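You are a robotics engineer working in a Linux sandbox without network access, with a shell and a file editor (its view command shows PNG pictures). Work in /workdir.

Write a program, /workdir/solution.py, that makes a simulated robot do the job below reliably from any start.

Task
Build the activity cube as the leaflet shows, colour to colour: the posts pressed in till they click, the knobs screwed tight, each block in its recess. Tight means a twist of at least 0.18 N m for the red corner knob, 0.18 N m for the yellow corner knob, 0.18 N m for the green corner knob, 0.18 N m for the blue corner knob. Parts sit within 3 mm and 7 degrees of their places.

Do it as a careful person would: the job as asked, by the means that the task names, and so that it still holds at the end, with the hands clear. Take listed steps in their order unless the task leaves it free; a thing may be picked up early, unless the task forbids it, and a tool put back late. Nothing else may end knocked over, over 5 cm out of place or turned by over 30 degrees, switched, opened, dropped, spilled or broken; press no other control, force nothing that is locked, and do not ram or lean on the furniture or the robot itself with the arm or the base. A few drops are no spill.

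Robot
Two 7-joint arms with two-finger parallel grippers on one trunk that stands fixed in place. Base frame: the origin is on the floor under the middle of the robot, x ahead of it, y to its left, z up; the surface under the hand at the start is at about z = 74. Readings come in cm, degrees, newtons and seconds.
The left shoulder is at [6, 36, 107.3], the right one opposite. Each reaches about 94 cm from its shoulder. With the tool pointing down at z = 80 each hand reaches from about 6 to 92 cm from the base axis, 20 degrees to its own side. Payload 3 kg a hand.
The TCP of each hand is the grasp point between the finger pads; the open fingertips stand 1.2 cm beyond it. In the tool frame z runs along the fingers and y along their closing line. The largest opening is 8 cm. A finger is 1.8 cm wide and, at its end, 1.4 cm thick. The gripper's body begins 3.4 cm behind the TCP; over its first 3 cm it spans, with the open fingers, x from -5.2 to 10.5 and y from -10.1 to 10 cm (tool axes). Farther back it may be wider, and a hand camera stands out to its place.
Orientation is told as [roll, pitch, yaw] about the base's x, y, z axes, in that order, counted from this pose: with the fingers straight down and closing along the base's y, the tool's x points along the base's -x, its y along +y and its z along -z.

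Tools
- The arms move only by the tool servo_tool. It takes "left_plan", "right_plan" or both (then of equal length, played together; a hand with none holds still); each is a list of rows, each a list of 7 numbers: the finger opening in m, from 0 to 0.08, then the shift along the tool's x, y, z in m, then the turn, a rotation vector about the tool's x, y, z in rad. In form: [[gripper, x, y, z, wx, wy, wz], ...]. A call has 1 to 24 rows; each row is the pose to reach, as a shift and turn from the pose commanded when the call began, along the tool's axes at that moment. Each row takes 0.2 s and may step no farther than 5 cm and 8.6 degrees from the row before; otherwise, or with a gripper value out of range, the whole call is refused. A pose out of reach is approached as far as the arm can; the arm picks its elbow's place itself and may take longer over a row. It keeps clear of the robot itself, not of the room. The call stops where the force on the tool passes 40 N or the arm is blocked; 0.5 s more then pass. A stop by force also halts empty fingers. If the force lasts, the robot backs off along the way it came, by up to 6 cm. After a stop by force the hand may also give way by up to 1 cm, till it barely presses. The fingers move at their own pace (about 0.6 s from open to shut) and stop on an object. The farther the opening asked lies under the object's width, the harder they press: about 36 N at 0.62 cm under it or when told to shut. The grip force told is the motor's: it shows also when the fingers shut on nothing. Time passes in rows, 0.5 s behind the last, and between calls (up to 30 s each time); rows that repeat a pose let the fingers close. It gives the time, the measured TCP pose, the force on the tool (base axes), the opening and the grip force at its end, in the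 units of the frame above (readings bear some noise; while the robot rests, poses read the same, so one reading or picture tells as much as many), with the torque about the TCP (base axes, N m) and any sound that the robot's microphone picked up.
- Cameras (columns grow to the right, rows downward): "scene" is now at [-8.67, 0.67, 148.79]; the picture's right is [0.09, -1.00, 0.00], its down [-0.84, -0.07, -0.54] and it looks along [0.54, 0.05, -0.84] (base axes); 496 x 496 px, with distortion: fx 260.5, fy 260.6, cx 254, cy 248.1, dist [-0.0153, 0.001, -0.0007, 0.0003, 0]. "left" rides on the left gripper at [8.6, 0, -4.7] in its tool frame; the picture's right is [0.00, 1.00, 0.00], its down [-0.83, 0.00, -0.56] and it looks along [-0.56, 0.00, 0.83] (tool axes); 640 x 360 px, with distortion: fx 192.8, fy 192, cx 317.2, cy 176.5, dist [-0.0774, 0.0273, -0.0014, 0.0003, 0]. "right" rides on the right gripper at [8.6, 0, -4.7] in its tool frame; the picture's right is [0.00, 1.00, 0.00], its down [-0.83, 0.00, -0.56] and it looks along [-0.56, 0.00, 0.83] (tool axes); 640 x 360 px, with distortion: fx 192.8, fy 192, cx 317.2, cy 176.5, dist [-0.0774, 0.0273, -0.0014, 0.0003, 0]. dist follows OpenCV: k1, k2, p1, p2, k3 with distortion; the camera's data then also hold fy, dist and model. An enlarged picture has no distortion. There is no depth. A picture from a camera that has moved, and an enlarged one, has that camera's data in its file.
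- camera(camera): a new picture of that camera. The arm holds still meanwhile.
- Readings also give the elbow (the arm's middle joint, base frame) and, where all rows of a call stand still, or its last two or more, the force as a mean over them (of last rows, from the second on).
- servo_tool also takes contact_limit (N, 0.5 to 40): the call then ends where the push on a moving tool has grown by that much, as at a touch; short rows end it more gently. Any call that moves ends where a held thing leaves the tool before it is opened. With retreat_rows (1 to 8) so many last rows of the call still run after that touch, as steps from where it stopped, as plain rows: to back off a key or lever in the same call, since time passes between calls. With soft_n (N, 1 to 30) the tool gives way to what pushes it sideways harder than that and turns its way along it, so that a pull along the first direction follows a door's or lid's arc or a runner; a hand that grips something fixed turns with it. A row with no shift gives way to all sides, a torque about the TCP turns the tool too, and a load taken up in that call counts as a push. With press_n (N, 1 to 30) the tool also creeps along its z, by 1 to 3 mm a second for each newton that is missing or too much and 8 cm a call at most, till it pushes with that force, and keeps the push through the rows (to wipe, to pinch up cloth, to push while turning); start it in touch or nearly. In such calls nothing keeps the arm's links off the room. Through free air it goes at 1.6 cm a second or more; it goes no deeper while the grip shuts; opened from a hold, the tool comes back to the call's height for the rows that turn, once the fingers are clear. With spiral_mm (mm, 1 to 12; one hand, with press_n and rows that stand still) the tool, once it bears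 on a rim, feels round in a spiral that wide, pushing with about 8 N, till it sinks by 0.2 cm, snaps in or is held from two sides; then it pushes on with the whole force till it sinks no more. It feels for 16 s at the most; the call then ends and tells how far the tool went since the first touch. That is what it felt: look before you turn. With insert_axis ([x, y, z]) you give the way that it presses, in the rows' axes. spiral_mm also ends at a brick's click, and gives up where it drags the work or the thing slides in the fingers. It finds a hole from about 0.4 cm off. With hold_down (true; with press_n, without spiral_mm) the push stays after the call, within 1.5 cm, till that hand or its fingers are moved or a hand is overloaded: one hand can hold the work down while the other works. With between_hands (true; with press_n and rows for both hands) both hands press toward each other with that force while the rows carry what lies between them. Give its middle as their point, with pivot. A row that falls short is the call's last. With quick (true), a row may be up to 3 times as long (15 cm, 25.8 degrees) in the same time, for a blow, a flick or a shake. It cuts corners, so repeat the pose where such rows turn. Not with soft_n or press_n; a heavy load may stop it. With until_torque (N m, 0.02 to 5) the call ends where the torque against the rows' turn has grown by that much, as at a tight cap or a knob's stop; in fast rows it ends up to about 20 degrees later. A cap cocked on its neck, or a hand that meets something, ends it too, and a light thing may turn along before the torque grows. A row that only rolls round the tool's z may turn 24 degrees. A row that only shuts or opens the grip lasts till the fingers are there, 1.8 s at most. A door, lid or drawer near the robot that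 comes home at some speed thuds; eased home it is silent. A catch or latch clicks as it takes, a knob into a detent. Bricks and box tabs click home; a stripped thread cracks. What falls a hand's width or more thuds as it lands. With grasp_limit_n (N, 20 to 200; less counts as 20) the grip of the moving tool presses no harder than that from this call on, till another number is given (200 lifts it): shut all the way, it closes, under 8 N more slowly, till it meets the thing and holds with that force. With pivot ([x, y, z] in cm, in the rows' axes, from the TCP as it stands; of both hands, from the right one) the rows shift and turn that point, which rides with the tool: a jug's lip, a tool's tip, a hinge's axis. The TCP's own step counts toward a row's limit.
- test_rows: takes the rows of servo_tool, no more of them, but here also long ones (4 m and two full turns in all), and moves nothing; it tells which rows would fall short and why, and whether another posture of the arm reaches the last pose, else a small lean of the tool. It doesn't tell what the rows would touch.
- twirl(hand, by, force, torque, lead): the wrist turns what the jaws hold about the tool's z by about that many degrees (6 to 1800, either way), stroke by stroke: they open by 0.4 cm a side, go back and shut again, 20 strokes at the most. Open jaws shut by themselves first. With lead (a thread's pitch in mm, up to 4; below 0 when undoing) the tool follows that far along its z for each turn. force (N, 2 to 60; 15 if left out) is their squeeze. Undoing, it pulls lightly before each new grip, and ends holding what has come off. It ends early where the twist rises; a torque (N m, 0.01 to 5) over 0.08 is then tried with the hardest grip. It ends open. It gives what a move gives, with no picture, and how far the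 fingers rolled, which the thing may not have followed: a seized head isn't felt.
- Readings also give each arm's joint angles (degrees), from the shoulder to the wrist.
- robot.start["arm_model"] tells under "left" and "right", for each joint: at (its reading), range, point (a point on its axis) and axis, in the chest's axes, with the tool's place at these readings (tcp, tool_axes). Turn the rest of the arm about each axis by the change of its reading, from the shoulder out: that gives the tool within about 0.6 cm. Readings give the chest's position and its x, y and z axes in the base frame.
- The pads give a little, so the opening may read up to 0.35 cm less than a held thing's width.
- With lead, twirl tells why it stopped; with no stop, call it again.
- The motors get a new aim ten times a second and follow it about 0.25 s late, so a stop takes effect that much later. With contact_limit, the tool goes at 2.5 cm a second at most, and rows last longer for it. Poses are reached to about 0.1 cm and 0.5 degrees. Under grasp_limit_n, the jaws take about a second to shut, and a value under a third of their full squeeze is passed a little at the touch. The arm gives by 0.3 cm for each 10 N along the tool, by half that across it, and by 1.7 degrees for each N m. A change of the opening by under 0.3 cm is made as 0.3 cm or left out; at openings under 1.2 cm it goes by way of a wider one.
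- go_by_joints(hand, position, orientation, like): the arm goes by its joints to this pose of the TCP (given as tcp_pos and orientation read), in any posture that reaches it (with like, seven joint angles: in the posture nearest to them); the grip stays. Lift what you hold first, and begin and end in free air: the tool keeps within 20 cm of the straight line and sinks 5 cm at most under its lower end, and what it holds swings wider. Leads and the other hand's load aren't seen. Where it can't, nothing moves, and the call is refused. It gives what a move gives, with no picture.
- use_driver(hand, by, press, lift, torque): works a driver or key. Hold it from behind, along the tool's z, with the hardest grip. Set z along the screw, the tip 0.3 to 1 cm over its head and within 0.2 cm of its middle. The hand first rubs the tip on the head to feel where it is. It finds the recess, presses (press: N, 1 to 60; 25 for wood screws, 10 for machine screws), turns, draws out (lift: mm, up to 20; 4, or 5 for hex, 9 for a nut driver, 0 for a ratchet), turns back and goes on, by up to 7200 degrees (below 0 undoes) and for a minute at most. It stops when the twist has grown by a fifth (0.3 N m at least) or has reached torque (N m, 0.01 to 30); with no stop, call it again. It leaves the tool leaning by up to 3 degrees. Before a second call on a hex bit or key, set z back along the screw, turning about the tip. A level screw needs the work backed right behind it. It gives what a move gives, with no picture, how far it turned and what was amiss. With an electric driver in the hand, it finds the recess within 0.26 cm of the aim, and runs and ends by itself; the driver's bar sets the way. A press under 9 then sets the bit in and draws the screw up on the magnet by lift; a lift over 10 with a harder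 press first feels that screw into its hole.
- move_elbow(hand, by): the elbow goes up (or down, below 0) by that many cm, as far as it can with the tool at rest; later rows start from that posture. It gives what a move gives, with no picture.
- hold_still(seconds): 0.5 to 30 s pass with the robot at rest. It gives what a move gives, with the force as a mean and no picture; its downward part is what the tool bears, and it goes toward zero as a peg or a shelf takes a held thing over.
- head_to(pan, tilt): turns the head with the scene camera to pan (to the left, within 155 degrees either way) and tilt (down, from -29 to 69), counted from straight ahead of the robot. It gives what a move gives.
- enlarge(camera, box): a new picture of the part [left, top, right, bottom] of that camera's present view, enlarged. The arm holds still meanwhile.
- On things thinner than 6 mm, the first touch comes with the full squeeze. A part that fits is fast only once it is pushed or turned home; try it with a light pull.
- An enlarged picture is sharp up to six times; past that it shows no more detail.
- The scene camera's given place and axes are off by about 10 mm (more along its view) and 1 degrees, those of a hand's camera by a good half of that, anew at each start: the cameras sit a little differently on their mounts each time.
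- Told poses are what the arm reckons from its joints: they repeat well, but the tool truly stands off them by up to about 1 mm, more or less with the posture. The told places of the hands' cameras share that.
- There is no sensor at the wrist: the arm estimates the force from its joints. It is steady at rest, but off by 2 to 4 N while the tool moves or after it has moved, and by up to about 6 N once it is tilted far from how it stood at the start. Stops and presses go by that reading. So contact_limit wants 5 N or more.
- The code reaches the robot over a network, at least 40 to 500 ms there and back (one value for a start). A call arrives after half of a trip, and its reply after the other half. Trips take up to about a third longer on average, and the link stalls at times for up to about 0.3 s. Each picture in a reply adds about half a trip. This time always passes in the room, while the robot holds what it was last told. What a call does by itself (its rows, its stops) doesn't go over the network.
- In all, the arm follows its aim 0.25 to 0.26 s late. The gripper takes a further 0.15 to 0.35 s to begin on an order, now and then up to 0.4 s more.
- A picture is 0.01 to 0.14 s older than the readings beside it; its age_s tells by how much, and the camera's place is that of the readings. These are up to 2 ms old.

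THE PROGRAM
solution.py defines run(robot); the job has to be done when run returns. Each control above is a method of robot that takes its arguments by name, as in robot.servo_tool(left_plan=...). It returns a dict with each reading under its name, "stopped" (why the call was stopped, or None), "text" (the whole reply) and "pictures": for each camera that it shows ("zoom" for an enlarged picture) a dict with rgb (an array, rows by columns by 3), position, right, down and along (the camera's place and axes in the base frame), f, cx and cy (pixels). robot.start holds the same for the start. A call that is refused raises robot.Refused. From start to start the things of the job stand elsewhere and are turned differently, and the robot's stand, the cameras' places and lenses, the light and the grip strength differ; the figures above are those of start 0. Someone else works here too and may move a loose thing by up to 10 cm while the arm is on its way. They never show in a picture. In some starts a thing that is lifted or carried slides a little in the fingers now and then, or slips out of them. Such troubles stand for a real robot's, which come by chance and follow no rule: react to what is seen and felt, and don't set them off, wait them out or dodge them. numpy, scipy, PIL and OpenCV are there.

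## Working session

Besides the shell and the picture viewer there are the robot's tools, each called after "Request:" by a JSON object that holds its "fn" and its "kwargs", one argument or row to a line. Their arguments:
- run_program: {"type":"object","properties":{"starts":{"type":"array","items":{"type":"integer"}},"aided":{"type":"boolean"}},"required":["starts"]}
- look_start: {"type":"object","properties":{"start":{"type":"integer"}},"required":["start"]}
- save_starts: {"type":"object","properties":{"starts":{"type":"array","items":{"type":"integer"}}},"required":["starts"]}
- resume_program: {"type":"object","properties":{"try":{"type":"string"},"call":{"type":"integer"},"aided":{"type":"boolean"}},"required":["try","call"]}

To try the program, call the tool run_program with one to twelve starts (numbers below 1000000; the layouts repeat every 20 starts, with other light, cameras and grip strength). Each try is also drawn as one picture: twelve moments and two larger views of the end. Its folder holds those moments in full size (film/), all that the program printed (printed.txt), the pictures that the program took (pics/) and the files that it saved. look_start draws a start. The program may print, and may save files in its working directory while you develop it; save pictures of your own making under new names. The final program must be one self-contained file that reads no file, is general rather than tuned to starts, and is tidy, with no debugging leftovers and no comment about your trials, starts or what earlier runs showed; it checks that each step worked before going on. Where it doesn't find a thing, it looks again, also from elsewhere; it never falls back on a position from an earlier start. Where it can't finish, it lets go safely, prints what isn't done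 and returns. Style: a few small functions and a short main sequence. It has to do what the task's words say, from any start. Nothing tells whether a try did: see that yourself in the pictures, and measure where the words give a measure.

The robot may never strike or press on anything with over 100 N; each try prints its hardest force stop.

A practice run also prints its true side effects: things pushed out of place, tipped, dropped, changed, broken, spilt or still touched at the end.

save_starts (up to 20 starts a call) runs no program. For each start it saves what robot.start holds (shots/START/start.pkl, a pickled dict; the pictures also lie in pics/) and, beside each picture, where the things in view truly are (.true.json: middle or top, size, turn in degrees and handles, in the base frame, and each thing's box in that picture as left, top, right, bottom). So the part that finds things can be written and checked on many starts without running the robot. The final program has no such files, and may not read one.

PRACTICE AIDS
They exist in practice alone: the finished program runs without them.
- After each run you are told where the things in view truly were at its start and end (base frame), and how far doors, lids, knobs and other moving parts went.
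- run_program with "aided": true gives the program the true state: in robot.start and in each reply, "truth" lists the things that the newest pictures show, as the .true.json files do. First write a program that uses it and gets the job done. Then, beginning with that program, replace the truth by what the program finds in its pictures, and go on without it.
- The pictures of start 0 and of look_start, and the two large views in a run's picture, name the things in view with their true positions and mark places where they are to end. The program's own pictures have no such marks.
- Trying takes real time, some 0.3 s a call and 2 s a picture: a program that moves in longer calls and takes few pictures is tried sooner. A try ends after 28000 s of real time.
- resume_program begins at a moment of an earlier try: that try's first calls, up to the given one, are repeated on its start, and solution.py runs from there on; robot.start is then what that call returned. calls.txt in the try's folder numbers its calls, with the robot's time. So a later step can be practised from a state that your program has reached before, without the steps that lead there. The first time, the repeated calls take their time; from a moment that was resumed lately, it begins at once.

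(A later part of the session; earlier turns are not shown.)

Request:
{"fn": "run_program", "kwargs": {
  "starts": [106,107,108,109,110,111,112,113,114,115,116,117]
}}

```text
start 106: the program ran to its end; ended at 1052 s after 723 calls; force stops 0; side effects: none; picture: runs/049_start106/film.png
truly, at the start (base frame, cm): cube base middle [59.5, 0.6, 75.0], turned -84.0 degrees; orange sun panel middle [61.0, -24.8, 78.6], turned -90.0 degrees; purple star panel middle [48.6, -24.8, 78.6], turned -90.0 degrees; teal raindrop panel middle [67.2, -24.8, 78.6], turned -90.0 degrees; pink heart panel middle [54.8, -24.8, 78.6], turned -90.0 degrees; cube lid middle [61.5, 27.5, 76.4], turned -89.0 degrees; red round block middle [47.6, 24.3, 75.9], turned -89.0 degrees; blue square block middle [47.4, 35.9, 75.9], turned -89.0 degrees; green triangle block middle [47.2, 30.5, 75.9], turned -59.0 degrees; yellow hexagon block middle [47.7, 18.5, 75.9], turned -89.0 degrees; red corner post middle [54.8, -35.3, 80.4], turned -90.0 degrees; red corner knob middle [61.0, -41.1, 75.4], turned -135.0 degrees; yellow corner post middle [67.2, -35.3, 80.4], turned -90.0 degrees; yellow corner knob middle [48.6, -41.1, 75.4], turned -135.0 degrees; green corner post middle [48.6, -35.3, 80.4], turned -90.0 degrees; green corner knob middle [67.2, -41.1, 75.4], turned -135.0 degrees
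truly, at the end (base frame, cm): cube base middle [59.6, 0.7, 75.0], turned -84.0 degrees; orange sun panel middle [57.9, -35.1, 76.4], turned 96.0 degrees; purple star panel middle [60.3, -6.0, 80.2], turned -174.0 degrees; teal raindrop panel middle [66.4, 1.3, 80.2], turned -84.0 degrees; pink heart panel middle [58.9, 7.4, 80.2], turned -174.0 degrees; cube lid middle [61.5, 27.5, 76.4], turned -89.0 degrees; red round block middle [47.6, 24.3, 75.9], turned -89.0 degrees; blue square block middle [47.4, 35.9, 75.9], turned -89.0 degrees; green triangle block middle [47.2, 30.5, 75.9], turned -59.0 degrees; yellow hexagon block middle [47.7, 18.5, 75.9], turned -89.0 degrees; red corner post middle [52.2, 6.8, 80.9], turned -84.0 degrees; red corner knob middle [60.7, -41.0, 75.4], turned -134.0 degrees; yellow corner post middle [53.5, -6.8, 80.9], turned -85.0 degrees; yellow corner knob middle [48.7, -41.0, 75.4], turned -135.0 degrees; green corner post middle [67.1, -5.4, 80.9], turned -84.0 degrees; green corner knob middle [67.3, -41.0, 75.4], turned -135.0 degrees
106 blue post Setback: it slipped out of the fingers
168 green post Setback: it slipped out of the fingers
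225 yellow post Setback: it slipped out of the fingers
538 orange panel Setback: it slipped out of the fingers
644 orange panel Setback: the fingers did not close on it
727 orange panel Setback: the hand finds no way to it
798 orange panel Setback: it is not to be seen
883 orange panel Setback: it is not to be seen
968 orange panel Setback: it is not to be seen
1041 orange panel Setback: it is not to be seen
1043 orange panel Stopped, as it is not to be seen. Not done: orange panel, lid, blue knob, green knob, yellow knob, red knob, yellow block, green block, blue block, red block
cpu 119

start 107: the program ran to its end; ended at 1732 s after 632 calls; force stops 0; side effects: none; picture: runs/049_start107/film.png
truly, at the start (base frame, cm): cube base middle [60.6, 3.3, 75.0], turned -66.0 degrees; orange sun panel middle [64.6, -21.3, 78.6], turned -90.0 degrees; purple star panel middle [52.2, -21.3, 78.6], turned -90.0 degrees; teal raindrop panel middle [70.8, -21.3, 78.6], turned -90.0 degrees; pink heart panel middle [58.4, -21.3, 78.6], turned -90.0 degrees; cube lid middle [64.9, 30.7, 76.4], turned -92.0 degrees; red round block middle [50.9, 28.1, 75.9], turned -92.0 degrees; blue square block middle [51.2, 39.7, 75.9], turned -92.0 degrees; green triangle block middle [50.8, 34.4, 75.9], turned -62.0 degrees; yellow hexagon block middle [50.7, 22.3, 75.9], turned -92.0 degrees; red corner post middle [58.4, -31.8, 80.4], turned -90.0 degrees; red corner knob middle [64.6, -37.6, 75.4], turned -135.0 degrees; yellow corner post middle [70.8, -31.8, 80.4], turned -90.0 degrees; yellow corner knob middle [52.2, -37.6, 75.4], turned -135.0 degrees; green corner post middle [52.2, -31.8, 80.4], turned -90.0 degrees; green corner knob middle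 [70.8, -37.6, 75.4], turned -135.0 degrees
truly, at the end (base frame, cm): cube base middle [60.2, 3.2, 75.0], turned -67.0 degrees; orange sun panel middle [54.0, 0.5, 80.2], turned -67.0 degrees; purple star panel middle [62.9, -3.1, 80.2], turned -157.0 degrees; teal raindrop panel middle [66.5, 5.8, 80.2], turned -67.0 degrees; pink heart panel middle [57.5, 9.4, 80.2], turned -157.0 degrees; cube lid middle [60.3, 3.2, 86.5], turned -67.0 degrees; red round block middle [55.6, 1.3, 86.6], turned -2.0 degrees; blue square block middle [62.2, -1.3, 86.6], turned -67.0 degrees; green triangle block middle [64.1, 5.4, 86.6], turned -37.0 degrees; yellow hexagon block middle [58.4, 7.9, 86.6], turned -128.0 degrees; red corner post middle [51.3, 6.8, 80.9], turned -67.0 degrees; red corner knob middle [51.3, 6.8, 86.9], turned -149.0 degrees; yellow corner post middle [56.6, -5.7, 80.9], turned -67.0 degrees; yellow corner knob middle [56.6, -5.7, 86.9], turned -162.0 degrees; green corner post middle [69.2, -0.4, 80.9], turned -67.0 degrees; green corner knob middle [69.2, -0.4, 86.9], turned -170.0 degrees
cpu 30

start 108: the program ran to its end; ended at 1778 s after 664 calls; force stops 0; side effects: none; picture: runs/049_start108/film.png
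truly, at the start (base frame, cm): cube base middle [62.4, 8.0, 75.0], turned -95.0 degrees; orange sun panel middle [64.6, -14.2, 78.6], turned -90.0 degrees; purple star panel middle [52.2, -14.2, 78.6], turned -90.0 degrees; teal raindrop panel middle [70.8, -14.2, 78.6], turned -90.0 degrees; pink heart panel middle [58.4, -14.2, 78.6], turned -90.0 degrees; cube lid middle [64.6, 34.8, 76.4], turned -93.0 degrees; red round block middle [50.5, 32.5, 75.9], turned -93.0 degrees; blue square block middle [51.1, 44.1, 75.9], turned -93.0 degrees; green triangle block middle [50.6, 38.8, 75.9], turned -63.0 degrees; yellow hexagon block middle [50.3, 26.7, 75.9], turned -93.0 degrees; red corner post middle [58.4, -24.7, 80.4], turned -90.0 degrees; red corner knob middle [64.6, -30.5, 75.4], turned -135.0 degrees; yellow corner post middle [70.8, -24.7, 80.4], turned -90.0 degrees; yellow corner knob middle [52.2, -30.5, 75.4], turned -135.0 degrees; green corner post middle [52.2, -24.7, 80.4], turned -90.0 degrees; green corner knob middle [70.8, -30.5, 75.4], turned -135.0 degrees
truly, at the end (base frame, cm): cube base middle [57.2, 8.0, 75.0], turned -95.0 degrees; orange sun panel middle [50.4, 8.5, 80.2], turned -95.0 degrees; purple star panel middle [56.6, 1.2, 80.2], turned 175.0 degrees; teal raindrop panel middle [64.0, 7.5, 80.2], turned -95.0 degrees; pink heart panel middle [57.7, 14.8, 80.2], turned 175.0 degrees; cube lid middle [57.1, 8.0, 86.5], turned -95.0 degrees; red round block middle [52.1, 8.4, 86.6], turned -13.0 degrees; blue square block middle [56.6, 3.0, 86.6], turned -95.0 degrees; green triangle block middle [61.5, 8.0, 86.6], turned -65.0 degrees; yellow hexagon block middle [57.6, 12.9, 86.6], turned -95.0 degrees; red corner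 post middle [51.0, 15.4, 80.9], turned -95.0 degrees; red corner knob middle [51.0, 15.4, 86.9], turned -153.0 degrees; yellow corner post middle [49.8, 1.8, 80.9], turned -95.0 degrees; yellow corner knob middle [49.8, 1.8, 86.9], turned -144.0 degrees; green corner post middle [63.4, 0.7, 80.9], turned -95.0 degrees; green corner knob middle [63.4, 0.7, 86.9], turned -139.0 degrees
cpu 30

start 109: the program ran to its end; ended at 2216 s after 767 calls; force stops 0; side effects: none; picture: runs/049_start109/film.png
truly, at the start (base frame, cm): cube base middle [65.7, 5.2, 75.0], turned -90.0 degrees; orange sun panel middle [68.1, -17.8, 78.6], turned -90.0 degrees; purple star panel middle [55.7, -17.8, 78.6], turned -90.0 degrees; teal raindrop panel middle [74.3, -17.8, 78.6], turned -90.0 degrees; pink heart panel middle [61.9, -17.8, 78.6], turned -90.0 degrees; cube lid middle [68.3, 31.1, 76.4], turned -89.0 degrees; red round block middle [54.4, 28.1, 75.9], turned -89.0 degrees; blue square block middle [54.3, 39.7, 75.9], turned -89.0 degrees; green triangle block middle [54.1, 34.3, 75.9], turned -59.0 degrees; yellow hexagon block middle [54.5, 22.3, 75.9], turned -89.0 degrees; red corner post middle [61.9, -28.3, 80.4], turned -90.0 degrees; red corner knob middle [68.1, -34.1, 75.4], turned -135.0 degrees; yellow corner post middle [74.3, -28.3, 80.4], turned -90.0 degrees; yellow corner knob middle [55.7, -34.1, 75.4], turned -135.0 degrees; green corner post middle [55.7, -28.3, 80.4], turned -90.0 degrees; green corner knob middle [74.3, -34.1, 75.4], turned -135.0 degrees
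truly, at the end (base frame, cm): cube base middle [59.4, 5.0, 75.0], turned -90.0 degrees; orange sun panel middle [52.5, 5.1, 80.2], turned -90.0 degrees; purple star panel middle [59.3, -1.7, 80.2], turned 180.0 degrees; teal raindrop panel middle [66.2, 5.0, 80.2], turned -90.0 degrees; pink heart panel middle [59.3, 11.9, 80.2], turned 180.0 degrees; cube lid middle [59.3, 5.0, 86.5], turned -90.0 degrees; red round block middle [54.4, 5.0, 86.6], turned -3.0 degrees; blue square block middle [59.3, 0.0, 86.6], turned -90.0 degrees; green triangle block middle [63.8, 4.6, 86.6], turned 60.0 degrees; yellow hexagon block middle [59.4, 10.0, 86.6], turned -30.0 degrees; red corner post middle [52.6, 11.9, 80.9], turned -90.0 degrees; red corner knob middle [52.6, 11.9, 86.9], turned -148.0 degrees; yellow corner post middle [52.5, -1.7, 80.9], turned -90.0 degrees; yellow corner knob middle [52.5, -1.7, 86.9], turned -151.0 degrees; green corner post middle [66.1, -1.8, 80.9], turned -90.0 degrees; green corner knob middle [66.1, -1.8, 86.9], turned -149.0 degrees
229 yellow post Setback: it slipped out of the fingers
663 pink panel Setback: it slipped out of the fingers
cpu 119

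start 110: the program ran to its end; ended at 1764 s after 636 calls; force stops 0; side effects: none; picture: runs/049_start110/film.png
truly, at the start (base frame, cm): cube base middle [62.5, 0.7, 75.0], turned -90.0 degrees; orange sun panel middle [64.6, -21.3, 78.6], turned -90.0 degrees; purple star panel middle [52.2, -21.3, 78.6], turned -90.0 degrees; teal raindrop panel middle [70.8, -21.3, 78.6], turned -90.0 degrees; pink heart panel middle [58.4, -21.3, 78.6], turned -90.0 degrees; cube lid middle [65.0, 27.2, 76.4], turned -90.0 degrees; red round block middle [51.1, 24.3, 75.9], turned -90.0 degrees; blue square block middle [51.1, 35.9, 75.9], turned -90.0 degrees; green triangle block middle [50.9, 30.6, 75.9], turned -60.0 degrees; yellow hexagon block middle [51.1, 18.5, 75.9], turned -90.0 degrees; red corner post middle [58.4, -31.8, 80.4], turned -90.0 degrees; red corner knob middle [64.6, -37.6, 75.4], turned -135.0 degrees; yellow corner post middle [70.8, -31.8, 80.4], turned -90.0 degrees; yellow corner knob middle [52.2, -37.6, 75.4], turned -135.0 degrees; green corner post middle [52.2, -31.8, 80.4], turned -90.0 degrees; green corner knob middle [70.8, -37.6, 75.4], turned -135.0 degrees
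truly, at the end (base frame, cm): cube base middle [62.9, 0.6, 75.0], turned -91.0 degrees; orange sun panel middle [56.1, 0.9, 80.2], turned -91.0 degrees; purple star panel middle [62.8, -6.1, 80.2], turned 179.0 degrees; teal raindrop panel middle [69.7, 0.5, 80.2], turned -91.0 degrees; pink heart panel middle [63.1, 7.5, 80.2], turned 179.0 degrees; cube lid middle [62.9, 0.7, 86.5], turned -92.0 degrees; red round block middle [57.9, 0.8, 86.6], turned -5.0 degrees; blue square block middle [62.7, -4.3, 86.6], turned -91.0 degrees; green triangle block middle [67.3, 0.9, 86.6], turned -61.0 degrees; yellow hexagon block middle [63.0, 5.7, 86.6], turned -32.0 degrees; red corner post middle [56.3, 7.6, 80.9], turned -91.0 degrees; red corner knob middle [56.3, 7.6, 86.9], turned -170.0 degrees; yellow corner post middle [55.9, -6.0, 80.9], turned -92.0 degrees; yellow corner knob middle [55.9, -6.0, 86.9], turned -139.0 degrees; green corner post middle [69.5, -6.3, 80.9], turned -92.0 degrees; green corner knob middle [69.5, -6.3, 86.9], turned -152.0 degrees
cpu 31

start 111: the program ran to its end; ended at 1864 s after 645 calls; force stops 1, the hardest at 40 N; side effects: none; picture: runs/049_start111/film.png
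truly, at the start (base frame, cm): cube base middle [66.1, 5.0, 75.0], turned -91.0 degrees; orange sun panel middle [68.1, -17.8, 78.6], turned -90.0 degrees; purple star panel middle [55.7, -17.8, 78.6], turned -90.0 degrees; teal raindrop panel middle [74.3, -17.7, 78.6], turned -90.0 degrees; pink heart panel middle [61.9, -17.8, 78.6], turned -90.0 degrees; cube lid middle [68.6, 30.8, 76.4], turned -90.0 degrees; red round block middle [54.7, 27.9, 75.9], turned -90.0 degrees; blue square block middle [54.7, 39.5, 75.9], turned -90.0 degrees; green triangle block middle [54.4, 34.1, 75.9], turned -60.0 degrees; yellow hexagon block middle [54.7, 22.1, 75.9], turned -90.0 degrees; red corner post middle [61.9, -28.3, 80.4], turned -90.0 degrees; red corner knob middle [68.1, -34.1, 75.4], turned -135.0 degrees; yellow corner post middle [74.3, -28.2, 80.4], turned -90.0 degrees; yellow corner knob middle [55.7, -34.1, 75.4], turned -135.0 degrees; green corner post middle [55.7, -28.3, 80.4], turned -90.0 degrees; green corner knob middle [74.3, -34.0, 75.4], turned -135.0 degrees
truly, at the end (base frame, cm): cube base middle [59.7, 4.8, 75.0], turned -90.0 degrees; orange sun panel middle [52.8, 4.9, 80.2], turned -90.0 degrees; purple star panel middle [59.6, -2.0, 80.2], turned 180.0 degrees; teal raindrop panel middle [66.5, 4.7, 80.2], turned -90.0 degrees; pink heart panel middle [59.7, 11.6, 80.2], turned 179.0 degrees; cube lid middle [59.7, 4.8, 86.5], turned -91.0 degrees; red round block middle [54.7, 4.9, 86.6], turned -1.0 degrees; blue square block middle [59.6, -0.2, 86.6], turned -91.0 degrees; green triangle block middle [64.2, 5.1, 86.6], turned -61.0 degrees; yellow hexagon block middle [59.8, 9.8, 86.6], turned -91.0 degrees; red corner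 post middle [52.9, 11.7, 80.9], turned -90.0 degrees; red corner knob middle [52.9, 11.7, 86.9], turned -153.0 degrees; yellow corner post middle [52.8, -1.9, 80.9], turned -90.0 degrees; yellow corner knob middle [52.8, -1.9, 86.9], turned -133.0 degrees; green corner post middle [66.4, -2.1, 80.9], turned -90.0 degrees; green corner knob middle [66.4, -2.0, 86.9], turned -130.0 degrees
cpu 30

start 112: the program ran to its end; ended at 2059 s after 797 calls; force stops 2, the hardest at 43 N; side effects: none; picture: runs/049_start112/film.png
truly, at the start (base frame, cm): cube base middle [51.9, -2.8, 75.0], turned -90.0 degrees; orange sun panel middle [53.9, -24.8, 78.6], turned -90.0 degrees; purple star panel middle [41.5, -24.8, 78.6], turned -90.0 degrees; teal raindrop panel middle [60.1, -24.8, 78.6], turned -90.0 degrees; pink heart panel middle [47.7, -24.8, 78.6], turned -90.0 degrees; cube lid middle [54.4, 23.7, 76.4], turned -90.0 degrees; red round block middle [40.5, 20.8, 75.9], turned -90.0 degrees; blue square block middle [40.5, 32.4, 75.9], turned -90.0 degrees; green triangle block middle [40.3, 27.1, 75.9], turned -60.0 degrees; yellow hexagon block middle [40.5, 15.0, 75.9], turned -90.0 degrees; red corner post middle [47.7, -35.3, 80.4], turned -90.0 degrees; red corner knob middle [53.9, -41.1, 75.4], turned -135.0 degrees; yellow corner post middle [60.1, -35.3, 80.4], turned -90.0 degrees; yellow corner knob middle [41.5, -41.1, 75.4], turned -135.0 degrees; green corner post middle [41.5, -35.3, 80.4], turned -90.0 degrees; green corner knob middle [60.1, -41.1, 75.4], turned -135.0 degrees
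truly, at the end (base frame, cm): cube base middle [52.1, -2.8, 75.0], turned -91.0 degrees; orange sun panel middle [45.3, -2.7, 80.2], turned -91.0 degrees; purple star panel middle [52.0, -9.6, 80.2], turned 179.0 degrees; teal raindrop panel middle [58.9, -2.9, 80.2], turned -91.0 degrees; pink heart panel middle [52.3, 4.0, 80.2], turned 179.0 degrees; cube lid middle [52.2, -2.8, 86.5], turned -91.0 degrees; red round block middle [47.1, -2.7, 86.6], turned -3.0 degrees; blue square block middle [52.0, -7.8, 86.6], turned -91.0 degrees; green triangle block middle [56.6, -2.6, 86.6], turned -61.0 degrees; yellow hexagon block middle [52.3, 2.2, 86.6], turned -31.0 degrees; red corner post middle [45.4, 4.1, 80.9], turned -91.0 degrees; red corner knob middle [45.4, 4.1, 86.9], turned -152.0 degrees; yellow corner post middle [45.2, -9.5, 80.9], turned -91.0 degrees; yellow corner knob middle [45.2, -9.5, 86.9], turned -147.0 degrees; green corner post middle [58.7, -9.8, 80.9], turned -1.0 degrees; green corner knob middle [58.7, -9.8, 86.9], turned -155.0 degrees
147 green post Setback: it slipped out of the fingers
246 green post Setback: it did not click
854 orange panel Setback: it slipped out of the fingers
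cpu 115

start 113: the program ran to its end; ended at 1902 s after 675 calls; force stops 0; side effects: none; picture: runs/049_start113/film.png
truly, at the start (base frame, cm): cube base middle [61.5, 8.9, 75.0], turned -96.0 degrees; orange sun panel middle [64.6, -14.2, 78.6], turned -90.0 degrees; purple star panel middle [52.2, -14.2, 78.6], turned -90.0 degrees; teal raindrop panel middle [70.8, -14.2, 78.6], turned -90.0 degrees; pink heart panel middle [58.4, -14.2, 78.6], turned -90.0 degrees; cube lid middle [64.7, 35.6, 76.4], turned -88.0 degrees; red round block middle [50.8, 32.3, 75.9], turned -88.0 degrees; blue square block middle [50.5, 43.9, 75.9], turned -88.0 degrees; green triangle block middle [50.4, 38.6, 75.9], turned -58.0 degrees; yellow hexagon block middle [51.0, 26.5, 75.9], turned -88.0 degrees; red corner post middle [58.4, -24.7, 80.4], turned -90.0 degrees; red corner knob middle [64.6, -30.5, 75.4], turned -135.0 degrees; yellow corner post middle [70.8, -24.7, 80.4], turned -90.0 degrees; yellow corner knob middle [52.2, -30.5, 75.4], turned -135.0 degrees; green corner post middle [52.2, -24.7, 80.4], turned -90.0 degrees; green corner knob middle [70.8, -30.5, 75.4], turned -135.0 degrees
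truly, at the end (base frame, cm): cube base middle [56.3, 9.1, 75.0], turned -97.0 degrees; orange sun panel middle [49.6, 9.9, 80.2], turned -97.0 degrees; purple star panel middle [55.6, 2.4, 80.2], turned 173.0 degrees; teal raindrop panel middle [63.0, 8.3, 80.2], turned -97.0 degrees; pink heart panel middle [57.2, 15.9, 80.2], turned 173.0 degrees; cube lid middle [56.3, 9.1, 86.5], turned -97.0 degrees; red round block middle [51.4, 9.7, 86.6], turned -7.0 degrees; blue square block middle [55.8, 4.2, 86.6], turned -97.0 degrees; green triangle block middle [60.6, 8.0, 86.6], turned 54.0 degrees; yellow hexagon block middle [56.9, 14.1, 86.6], turned -37.0 degrees; red corner post middle [50.3, 16.7, 80.9], turned -97.0 degrees; red corner knob middle [50.3, 16.7, 86.9], turned -145.0 degrees; yellow corner post middle [48.8, 3.2, 80.9], turned -97.0 degrees; yellow corner knob middle [48.8, 3.2, 86.9], turned -152.0 degrees; green corner post middle [62.3, 1.6, 80.9], turned -97.0 degrees; green corner knob middle [62.3, 1.6, 86.9], turned -153.0 degrees
cpu 31

start 114: the program ran to its end; ended at 1841 s after 662 calls; force stops 0; side effects: none; picture: runs/049_start114/film.png
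truly, at the start (base frame, cm): cube base middle [59.0, 4.3, 75.0], turned -90.0 degrees; orange sun panel middle [61.0, -17.8, 78.6], turned -90.0 degrees; purple star panel middle [48.6, -17.8, 78.6], turned -90.0 degrees; teal raindrop panel middle [67.2, -17.8, 78.6], turned -90.0 degrees; pink heart panel middle [54.8, -17.8, 78.6], turned -90.0 degrees; cube lid middle [61.5, 30.8, 76.4], turned -90.0 degrees; red round block middle [47.6, 27.9, 75.9], turned -90.0 degrees; blue square block middle [47.6, 39.5, 75.9], turned -90.0 degrees; green triangle block middle [47.3, 34.1, 75.9], turned -60.0 degrees; yellow hexagon block middle [47.6, 22.1, 75.9], turned -90.0 degrees; red corner post middle [54.8, -28.3, 80.4], turned -90.0 degrees; red corner knob middle [61.0, -34.1, 75.4], turned -135.0 degrees; yellow corner post middle [67.2, -28.3, 80.4], turned -90.0 degrees; yellow corner knob middle [48.6, -34.1, 75.4], turned -135.0 degrees; green corner post middle [48.6, -28.3, 80.4], turned -90.0 degrees; green corner knob middle [67.2, -34.1, 75.4], turned -135.0 degrees
truly, at the end (base frame, cm): cube base middle [59.0, 4.2, 75.0], turned -91.0 degrees; orange sun panel middle [52.2, 4.4, 80.2], turned -91.0 degrees; purple star panel middle [58.9, -2.6, 80.2], turned 179.0 degrees; teal raindrop panel middle [65.8, 4.0, 80.2], turned -91.0 degrees; pink heart panel middle [59.1, 11.0, 80.2], turned 179.0 degrees; cube lid middle [58.9, 4.1, 86.5], turned -91.0 degrees; red round block middle [53.9, 4.2, 86.6], turned -6.0 degrees; blue square block middle [58.7, -0.8, 86.6], turned -91.0 degrees; green triangle block middle [63.3, 4.4, 86.6], turned -61.0 degrees; yellow hexagon block middle [58.9, 9.1, 86.6], turned -31.0 degrees; red corner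 post middle [52.3, 11.1, 80.9], turned -91.0 degrees; red corner knob middle [52.3, 11.1, 86.9], turned -153.0 degrees; yellow corner post middle [52.0, -2.5, 80.9], turned -91.0 degrees; yellow corner knob middle [52.0, -2.5, 86.9], turned -147.0 degrees; green corner post middle [65.6, -2.8, 80.9], turned -91.0 degrees; green corner knob middle [65.6, -2.8, 86.9], turned -146.0 degrees
cpu 30

start 115: the program ran to its end; ended at 1786 s after 675 calls; force stops 0; side effects: none; picture: runs/049_start115/film.png
truly, at the start (base frame, cm): cube base middle [59.0, 11.3, 75.0], turned -90.0 degrees; orange sun panel middle [61.0, -10.7, 78.6], turned -90.0 degrees; purple star panel middle [48.6, -10.7, 78.6], turned -90.0 degrees; teal raindrop panel middle [67.2, -10.7, 78.6], turned -90.0 degrees; pink heart panel middle [54.8, -10.7, 78.6], turned -90.0 degrees; cube lid middle [61.5, 37.8, 76.4], turned -90.0 degrees; red round block middle [47.6, 34.9, 75.9], turned -90.0 degrees; blue square block middle [47.6, 46.5, 75.9], turned -90.0 degrees; green triangle block middle [47.3, 41.2, 75.9], turned -60.0 degrees; yellow hexagon block middle [47.6, 29.1, 75.9], turned -90.0 degrees; red corner post middle [54.8, -21.2, 80.4], turned -90.0 degrees; red corner knob middle [61.0, -27.0, 75.4], turned -135.0 degrees; yellow corner post middle [67.2, -21.2, 80.4], turned -90.0 degrees; yellow corner knob middle [48.6, -27.0, 75.4], turned -135.0 degrees; green corner post middle [48.6, -21.2, 80.4], turned -90.0 degrees; green corner knob middle [67.2, -27.0, 75.4], turned -135.0 degrees
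truly, at the end (base frame, cm): cube base middle [54.4, 11.5, 75.0], turned -93.0 degrees; orange sun panel middle [47.6, 11.9, 80.2], turned -93.0 degrees; purple star panel middle [54.1, 4.7, 80.2], turned 177.0 degrees; teal raindrop panel middle [61.2, 11.3, 80.2], turned -93.0 degrees; pink heart panel middle [54.8, 18.3, 80.2], turned 177.0 degrees; cube lid middle [54.4, 11.6, 86.5], turned -93.0 degrees; red round block middle [49.4, 11.8, 86.6], turned -15.0 degrees; blue square block middle [54.1, 6.5, 86.6], turned -93.0 degrees; green triangle block middle [58.9, 11.7, 86.6], turned -63.0 degrees; yellow hexagon block middle [54.6, 16.6, 86.6], turned -33.0 degrees; red corner post middle [47.9, 18.6, 80.9], turned -93.0 degrees; red corner knob middle [47.9, 18.6, 86.9], turned -176.0 degrees; yellow corner post middle [47.3, 5.0, 80.9], turned -93.0 degrees; yellow corner knob middle [47.3, 5.0, 86.9], turned -165.0 degrees; green corner post middle [60.9, 4.4, 80.9], turned -93.0 degrees; green corner knob middle [60.9, 4.4, 86.9], turned -154.0 degrees
1124 yellow knob Setback: it is no longer where it was
cpu 32

start 116: the program ran to its end; ended at 1954 s after 661 calls; force stops 0; side effects: none; picture: runs/049_start116/film.png
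truly, at the start (base frame, cm): cube base middle [62.1, 1.2, 75.0], turned -93.0 degrees; orange sun panel middle [64.6, -21.3, 78.6], turned -90.0 degrees; purple star panel middle [52.2, -21.3, 78.6], turned -90.0 degrees; teal raindrop panel middle [70.8, -21.3, 78.6], turned -90.0 degrees; pink heart panel middle [58.4, -21.3, 78.6], turned -90.0 degrees; cube lid middle [65.0, 27.2, 76.4], turned -90.0 degrees; red round block middle [51.1, 24.3, 75.9], turned -90.0 degrees; blue square block middle [51.1, 35.9, 75.9], turned -90.0 degrees; green triangle block middle [50.9, 30.6, 75.9], turned -60.0 degrees; yellow hexagon block middle [51.1, 18.5, 75.9], turned -90.0 degrees; red corner post middle [58.4, -31.8, 80.4], turned -90.0 degrees; red corner knob middle [64.6, -37.6, 75.4], turned -135.0 degrees; yellow corner post middle [70.8, -31.8, 80.4], turned -90.0 degrees; yellow corner knob middle [52.2, -37.6, 75.4], turned -135.0 degrees; green corner post middle [52.2, -31.8, 80.4], turned -90.0 degrees; green corner knob middle [70.8, -37.6, 75.4], turned -135.0 degrees
truly, at the end (base frame, cm): cube base middle [61.7, 1.2, 75.0], turned -93.0 degrees; orange sun panel middle [54.9, 1.6, 80.2], turned -93.0 degrees; purple star panel middle [61.3, -5.5, 80.2], turned 177.0 degrees; teal raindrop panel middle [68.5, 0.8, 80.2], turned -93.0 degrees; pink heart panel middle [62.1, 8.0, 80.2], turned 177.0 degrees; cube lid middle [61.7, 1.2, 86.5], turned -93.0 degrees; red round block middle [56.8, 1.6, 86.6], turned -16.0 degrees; blue square block middle [61.4, -3.8, 86.6], turned -95.0 degrees; green triangle block middle [66.2, 1.4, 86.6], turned -63.0 degrees; yellow hexagon block middle [62.0, 6.2, 86.6], turned -93.0 degrees; red corner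 post middle [55.3, 8.4, 80.9], turned -93.0 degrees; red corner knob middle [55.3, 8.4, 86.9], turned -151.0 degrees; yellow corner post middle [54.6, -5.2, 80.9], turned -93.0 degrees; yellow corner knob middle [54.6, -5.2, 86.9], turned -144.0 degrees; green corner post middle [68.1, -5.9, 80.9], turned -94.0 degrees; green corner knob middle [68.1, -5.9, 86.9], turned -148.0 degrees
1893 red block Setback: it is no longer where it was
cpu 32

start 117: the program ran to its end; ended at 1691 s after 662 calls; force stops 0; side effects: none; picture: runs/049_start117/film.png
truly, at the start (base frame, cm): cube base middle [62.5, 7.8, 75.0], turned -90.0 degrees; orange sun panel middle [64.6, -14.2, 78.6], turned -90.0 degrees; purple star panel middle [52.2, -14.2, 78.6], turned -90.0 degrees; teal raindrop panel middle [70.8, -14.2, 78.6], turned -90.0 degrees; pink heart panel middle [58.4, -14.2, 78.6], turned -90.0 degrees; cube lid middle [64.4, 34.9, 76.4], turned -90.0 degrees; red round block middle [50.5, 31.8, 75.9], turned -90.0 degrees; blue square block middle [50.4, 43.4, 75.9], turned -90.0 degrees; green triangle block middle [50.2, 38.1, 75.9], turned -60.0 degrees; yellow hexagon block middle [50.5, 26.0, 75.9], turned -90.0 degrees; red corner post middle [58.4, -24.7, 80.4], turned -90.0 degrees; red corner knob middle [64.6, -30.5, 75.4], turned -135.0 degrees; yellow corner post middle [70.8, -24.7, 80.4], turned -90.0 degrees; yellow corner knob middle [52.2, -30.5, 75.4], turned -135.0 degrees; green corner post middle [52.2, -24.7, 80.4], turned -90.0 degrees; green corner knob middle [70.8, -30.5, 75.4], turned -135.0 degrees
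truly, at the end (base frame, cm): cube base middle [57.6, 7.6, 75.0], turned -90.0 degrees; orange sun panel middle [50.8, 7.6, 80.2], turned -90.0 degrees; purple star panel middle [57.6, 0.8, 80.2], turned 180.0 degrees; teal raindrop panel middle [64.4, 7.6, 80.2], turned -90.0 degrees; pink heart panel middle [57.6, 14.4, 80.2], turned 180.0 degrees; cube lid middle [57.6, 7.6, 86.5], turned -90.0 degrees; red round block middle [52.7, 7.6, 86.6], turned -10.0 degrees; blue square block middle [57.6, 2.6, 86.6], turned -90.0 degrees; green triangle block middle [62.0, 7.1, 86.6], turned 60.0 degrees; yellow hexagon block middle [57.6, 12.5, 86.6], turned -30.0 degrees; red corner post middle [50.8, 14.4, 80.9], turned -90.0 degrees; red corner knob middle [50.8, 14.4, 86.9], turned -152.0 degrees; yellow corner post middle [50.8, 0.8, 80.9], turned -90.0 degrees; yellow corner knob middle [50.8, 0.8, 86.9], turned -125.0 degrees; green corner post middle [64.4, 0.8, 80.9], turned -90.0 degrees; green corner knob middle [64.4, 0.8, 86.9], turned -148.0 degrees
cpu 29
```

```bash
cd /workdir; awk '$1>=140 && $1<=420' runs/049_start112/log.txt | grep -E '^ *[0-9]+ (=|!|\.)' | grep -v "limit': 15" | cut -c1-200 | head -60; grep -B8 -A3 "passed its limit" runs/049_start111/log.txt | cut -c1-200
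```

```text
 143 . r servo {'contact_limit': 10} [41.6, -35.29, 83.52] [0.0, 0.2, 0.0] F [-1.0, -0.3, 0.3] w 3.87  
 147 !! Setback: it slipped out of the fingers
 149 ! r servo  [41.65, -35.24, 92.46] [0.0, -0.2, 0.0] F [0.4, 1.2, -0.3] w 3.81  ['heard: thud']
 160 . r servo {'contact_limit': 10} [45.18, -35.29, 83.5] [0.0, 0.1, 2.0] F [1.4, 0.8, 0.4] w 3.81  
 172 =  held green post [-0.07  0.14  0.23  0.24  1.    0.07] False
 181 . r servo {'contact_limit': 8} [58.79, -9.64, 84.59] [0.3, -0.9, 0.3] F [0.2, -0.7, 0.0] w 2.14 stopped in row 14 (right hand): TOUCH 
 183 . r servo {'press_n': 8} [58.82, -9.63, 84.57] [0.3, -0.9, 0.4] F [0.8, -0.7, 6.9] w 2.14  
 193 ! r servo {'press_n': 8, 'spiral_mm': 3} [58.61, -9.78, 83.58] [0.8, -0.9, 0.5] F [0.0, 2.9, -0.1] w 2.14 stopped in row 5 (right hand): it sank and bears again, or is held from two sides ['the r
 193 =  insert green post True [-0.11 -0.01 -0.58  0.56 -0.    0.35]
 195 . r servo {'press_n': 12} [58.91, -9.77, 83.38] [0.9, -0.9, 0.5] F [3.5, -0.6, 9.1] w 2.14  
 197 . r servo {'press_n': 17} [58.8, -9.7, 82.28] [0.9, -0.8, 0.5] F [2.3, 2.0, 5.9] w 2.11  
 198 . r servo {'press_n': 22} [58.76, -9.69, 80.27] [0.8, -0.7, 0.6] F [1.4, 0.5, 4.0] w 2.11  
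 200 . r servo {'press_n': 26} [58.95, -9.61, 79.08] [-1.5, -1.4, 0.5] F [0.0, 0.5, 20.1] w 2.11  
 201 . r servo {'press_n': 30} [59.09, -9.56, 78.88] [-2.7, -1.8, 0.6] F [-1.2, -0.1, 28.1] w 2.11  
 203 . r servo {'press_n': 30} [59.1, -9.58, 78.85] [-2.8, -1.9, 0.5] F [-0.9, 0.9, 29.4] w 2.11  
 207 ! r servo {'contact_limit': 40} [59.4, -9.59, 78.52] [-5.0, -2.7, 0.4] F [0.4, 0.6, 2.0] w 2.11 stopped in row 17 (right hand): the force on the tool passed its limit at 42 N (the readings are fr
 212 . r servo {'press_n': 12} [59.44, -9.47, 78.47] [-4.9, -2.8, 0.4] F [0.9, 0.2, 9.2] w 2.11  
 214 . r servo {'press_n': 17} [59.45, -9.48, 78.44] [-4.2, -2.9, 0.4] F [-5.2, -4.5, 18.5] w 2.11  
 215 . r servo {'press_n': 22} [59.45, -9.48, 78.44] [-4.1, -2.9, 0.5] F [-4.1, -2.4, 20.2] w 2.11  
 217 . r servo {'press_n': 26} [59.46, -9.48, 78.43] [-4.0, -2.9, 0.5] F [-7.2, -4.2, 25.5] w 2.11  
 218 . r servo {'press_n': 30} [59.46, -9.48, 78.38] [-4.0, -3.0, 0.5] F [-8.7, -5.9, 30.6] w 2.11  
 220 . r servo {'press_n': 30} [59.48, -9.48, 78.35] [-4.0, -3.0, 0.5] F [-8.1, -5.4, 29.2] w 2.11  
 223 ! r servo {'contact_limit': 40} [59.67, -9.46, 78.11] [-4.2, -3.1, 0.6] F [-0.5, -0.5, 5.2] w 2.11 stopped in row 12 (right hand): the force on the tool passed its limit at 43 N (the readings are
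 238 =  held green post [-0.    0.13  0.42 -0.49  0.   -0.01] False
 244 . r servo {'contact_limit': 8} [45.14, -35.44, 86.81] [-0.5, 0.0, 1.6] F [0.2, 0.7, 3.8] w 2.18 stopped in row 3 (right hand): TOUCH 
 246 !! Setback: it did not click
 315 . r servo {'contact_limit': 10} [37.7, -37.07, 82.51] [7.8, -11.6, 34.5] F [-0.5, 2.0, 1.1] w 4.26  
 319 . r servo {'contact_limit': 10} [38.16, -35.92, 77.59] [7.8, -11.6, 34.5] F [0.1, 0.5, 0.6] w 4.26  
 355 . r servo {'contact_limit': 7} [53.35, -53.63, 75.48] [0.0, -10.5, -180.0] F [-0.9, 0.6, 0.7] w 2.21 stopped in row 20 (right hand): TOUCH 
 261   fit in_hand 26  d [-0.    0.07 -0.25 -0.16 -0.    0.01] 0.52
 261   fit in_hand 27  d [ 0.    0.06  0.04 -0.21 -0.    0.02] 0.4
 261 =  held yellow post [-0.    0.05 -0.   -0.22  0.    0.13] False
 264   r servo  [53.15, -1.79, 85.51] [-0.2, 0.4, -0.1] F [0.2, -0.6, -0.6] w 2.17  
 268 . r servo {'contact_limit': 8} [53.22, -1.74, 84.08] [-0.3, 0.4, -0.1] F [-0.3, -0.9, 0.5] w 2.17 stopped in row 17 (right hand): TOUCH 
 268 =  insert yellow post True [ 0.05  0.02  0.17 -0.08  0.1  -0.22]
 270 . r servo {'press_n': 12} [53.21, -1.75, 84.06] [-0.2, 0.3, 0.0] F [-0.8, -1.1, 11.1] w 2.17  
 272 . r servo {'press_n': 17} [53.24, -1.71, 84.05] [-0.4, 0.3, 0.1] F [-1.9, -3.2, 17.9] w 2.17  
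 273 ! r servo {'press_n': 22} [53.18, -1.71, 83.96] [-0.5, 0.3, 0.0] F [-0.1, -0.6, -0.4] w 2.17 stopped in row 4 (right hand): the force on the tool passed its limit at 40 N (the readings are from a
 275   r servo  [53.29, -1.72, 83.94] [-0.5, 0.3, 0.0] F [0.5, -0.7, 0.2] w 3.58  
 275 =  red post call 150
 277   r servo  [53.3, -1.72, 100.05] [-0.5, 0.3, 0.0] F [0.3, -0.4, -1.7] w 3.58  
```

```bash
cd /workdir && cat solution.py && wc -l cube.py && diff cube.py my/cube_v8b.py && ls runs | tail -5
```

```text
import sys; sys.path.insert(0,'/workdir')
from dev import run
1361 cube.py
049_start113
049_start114
049_start115
049_start116
049_start117
```

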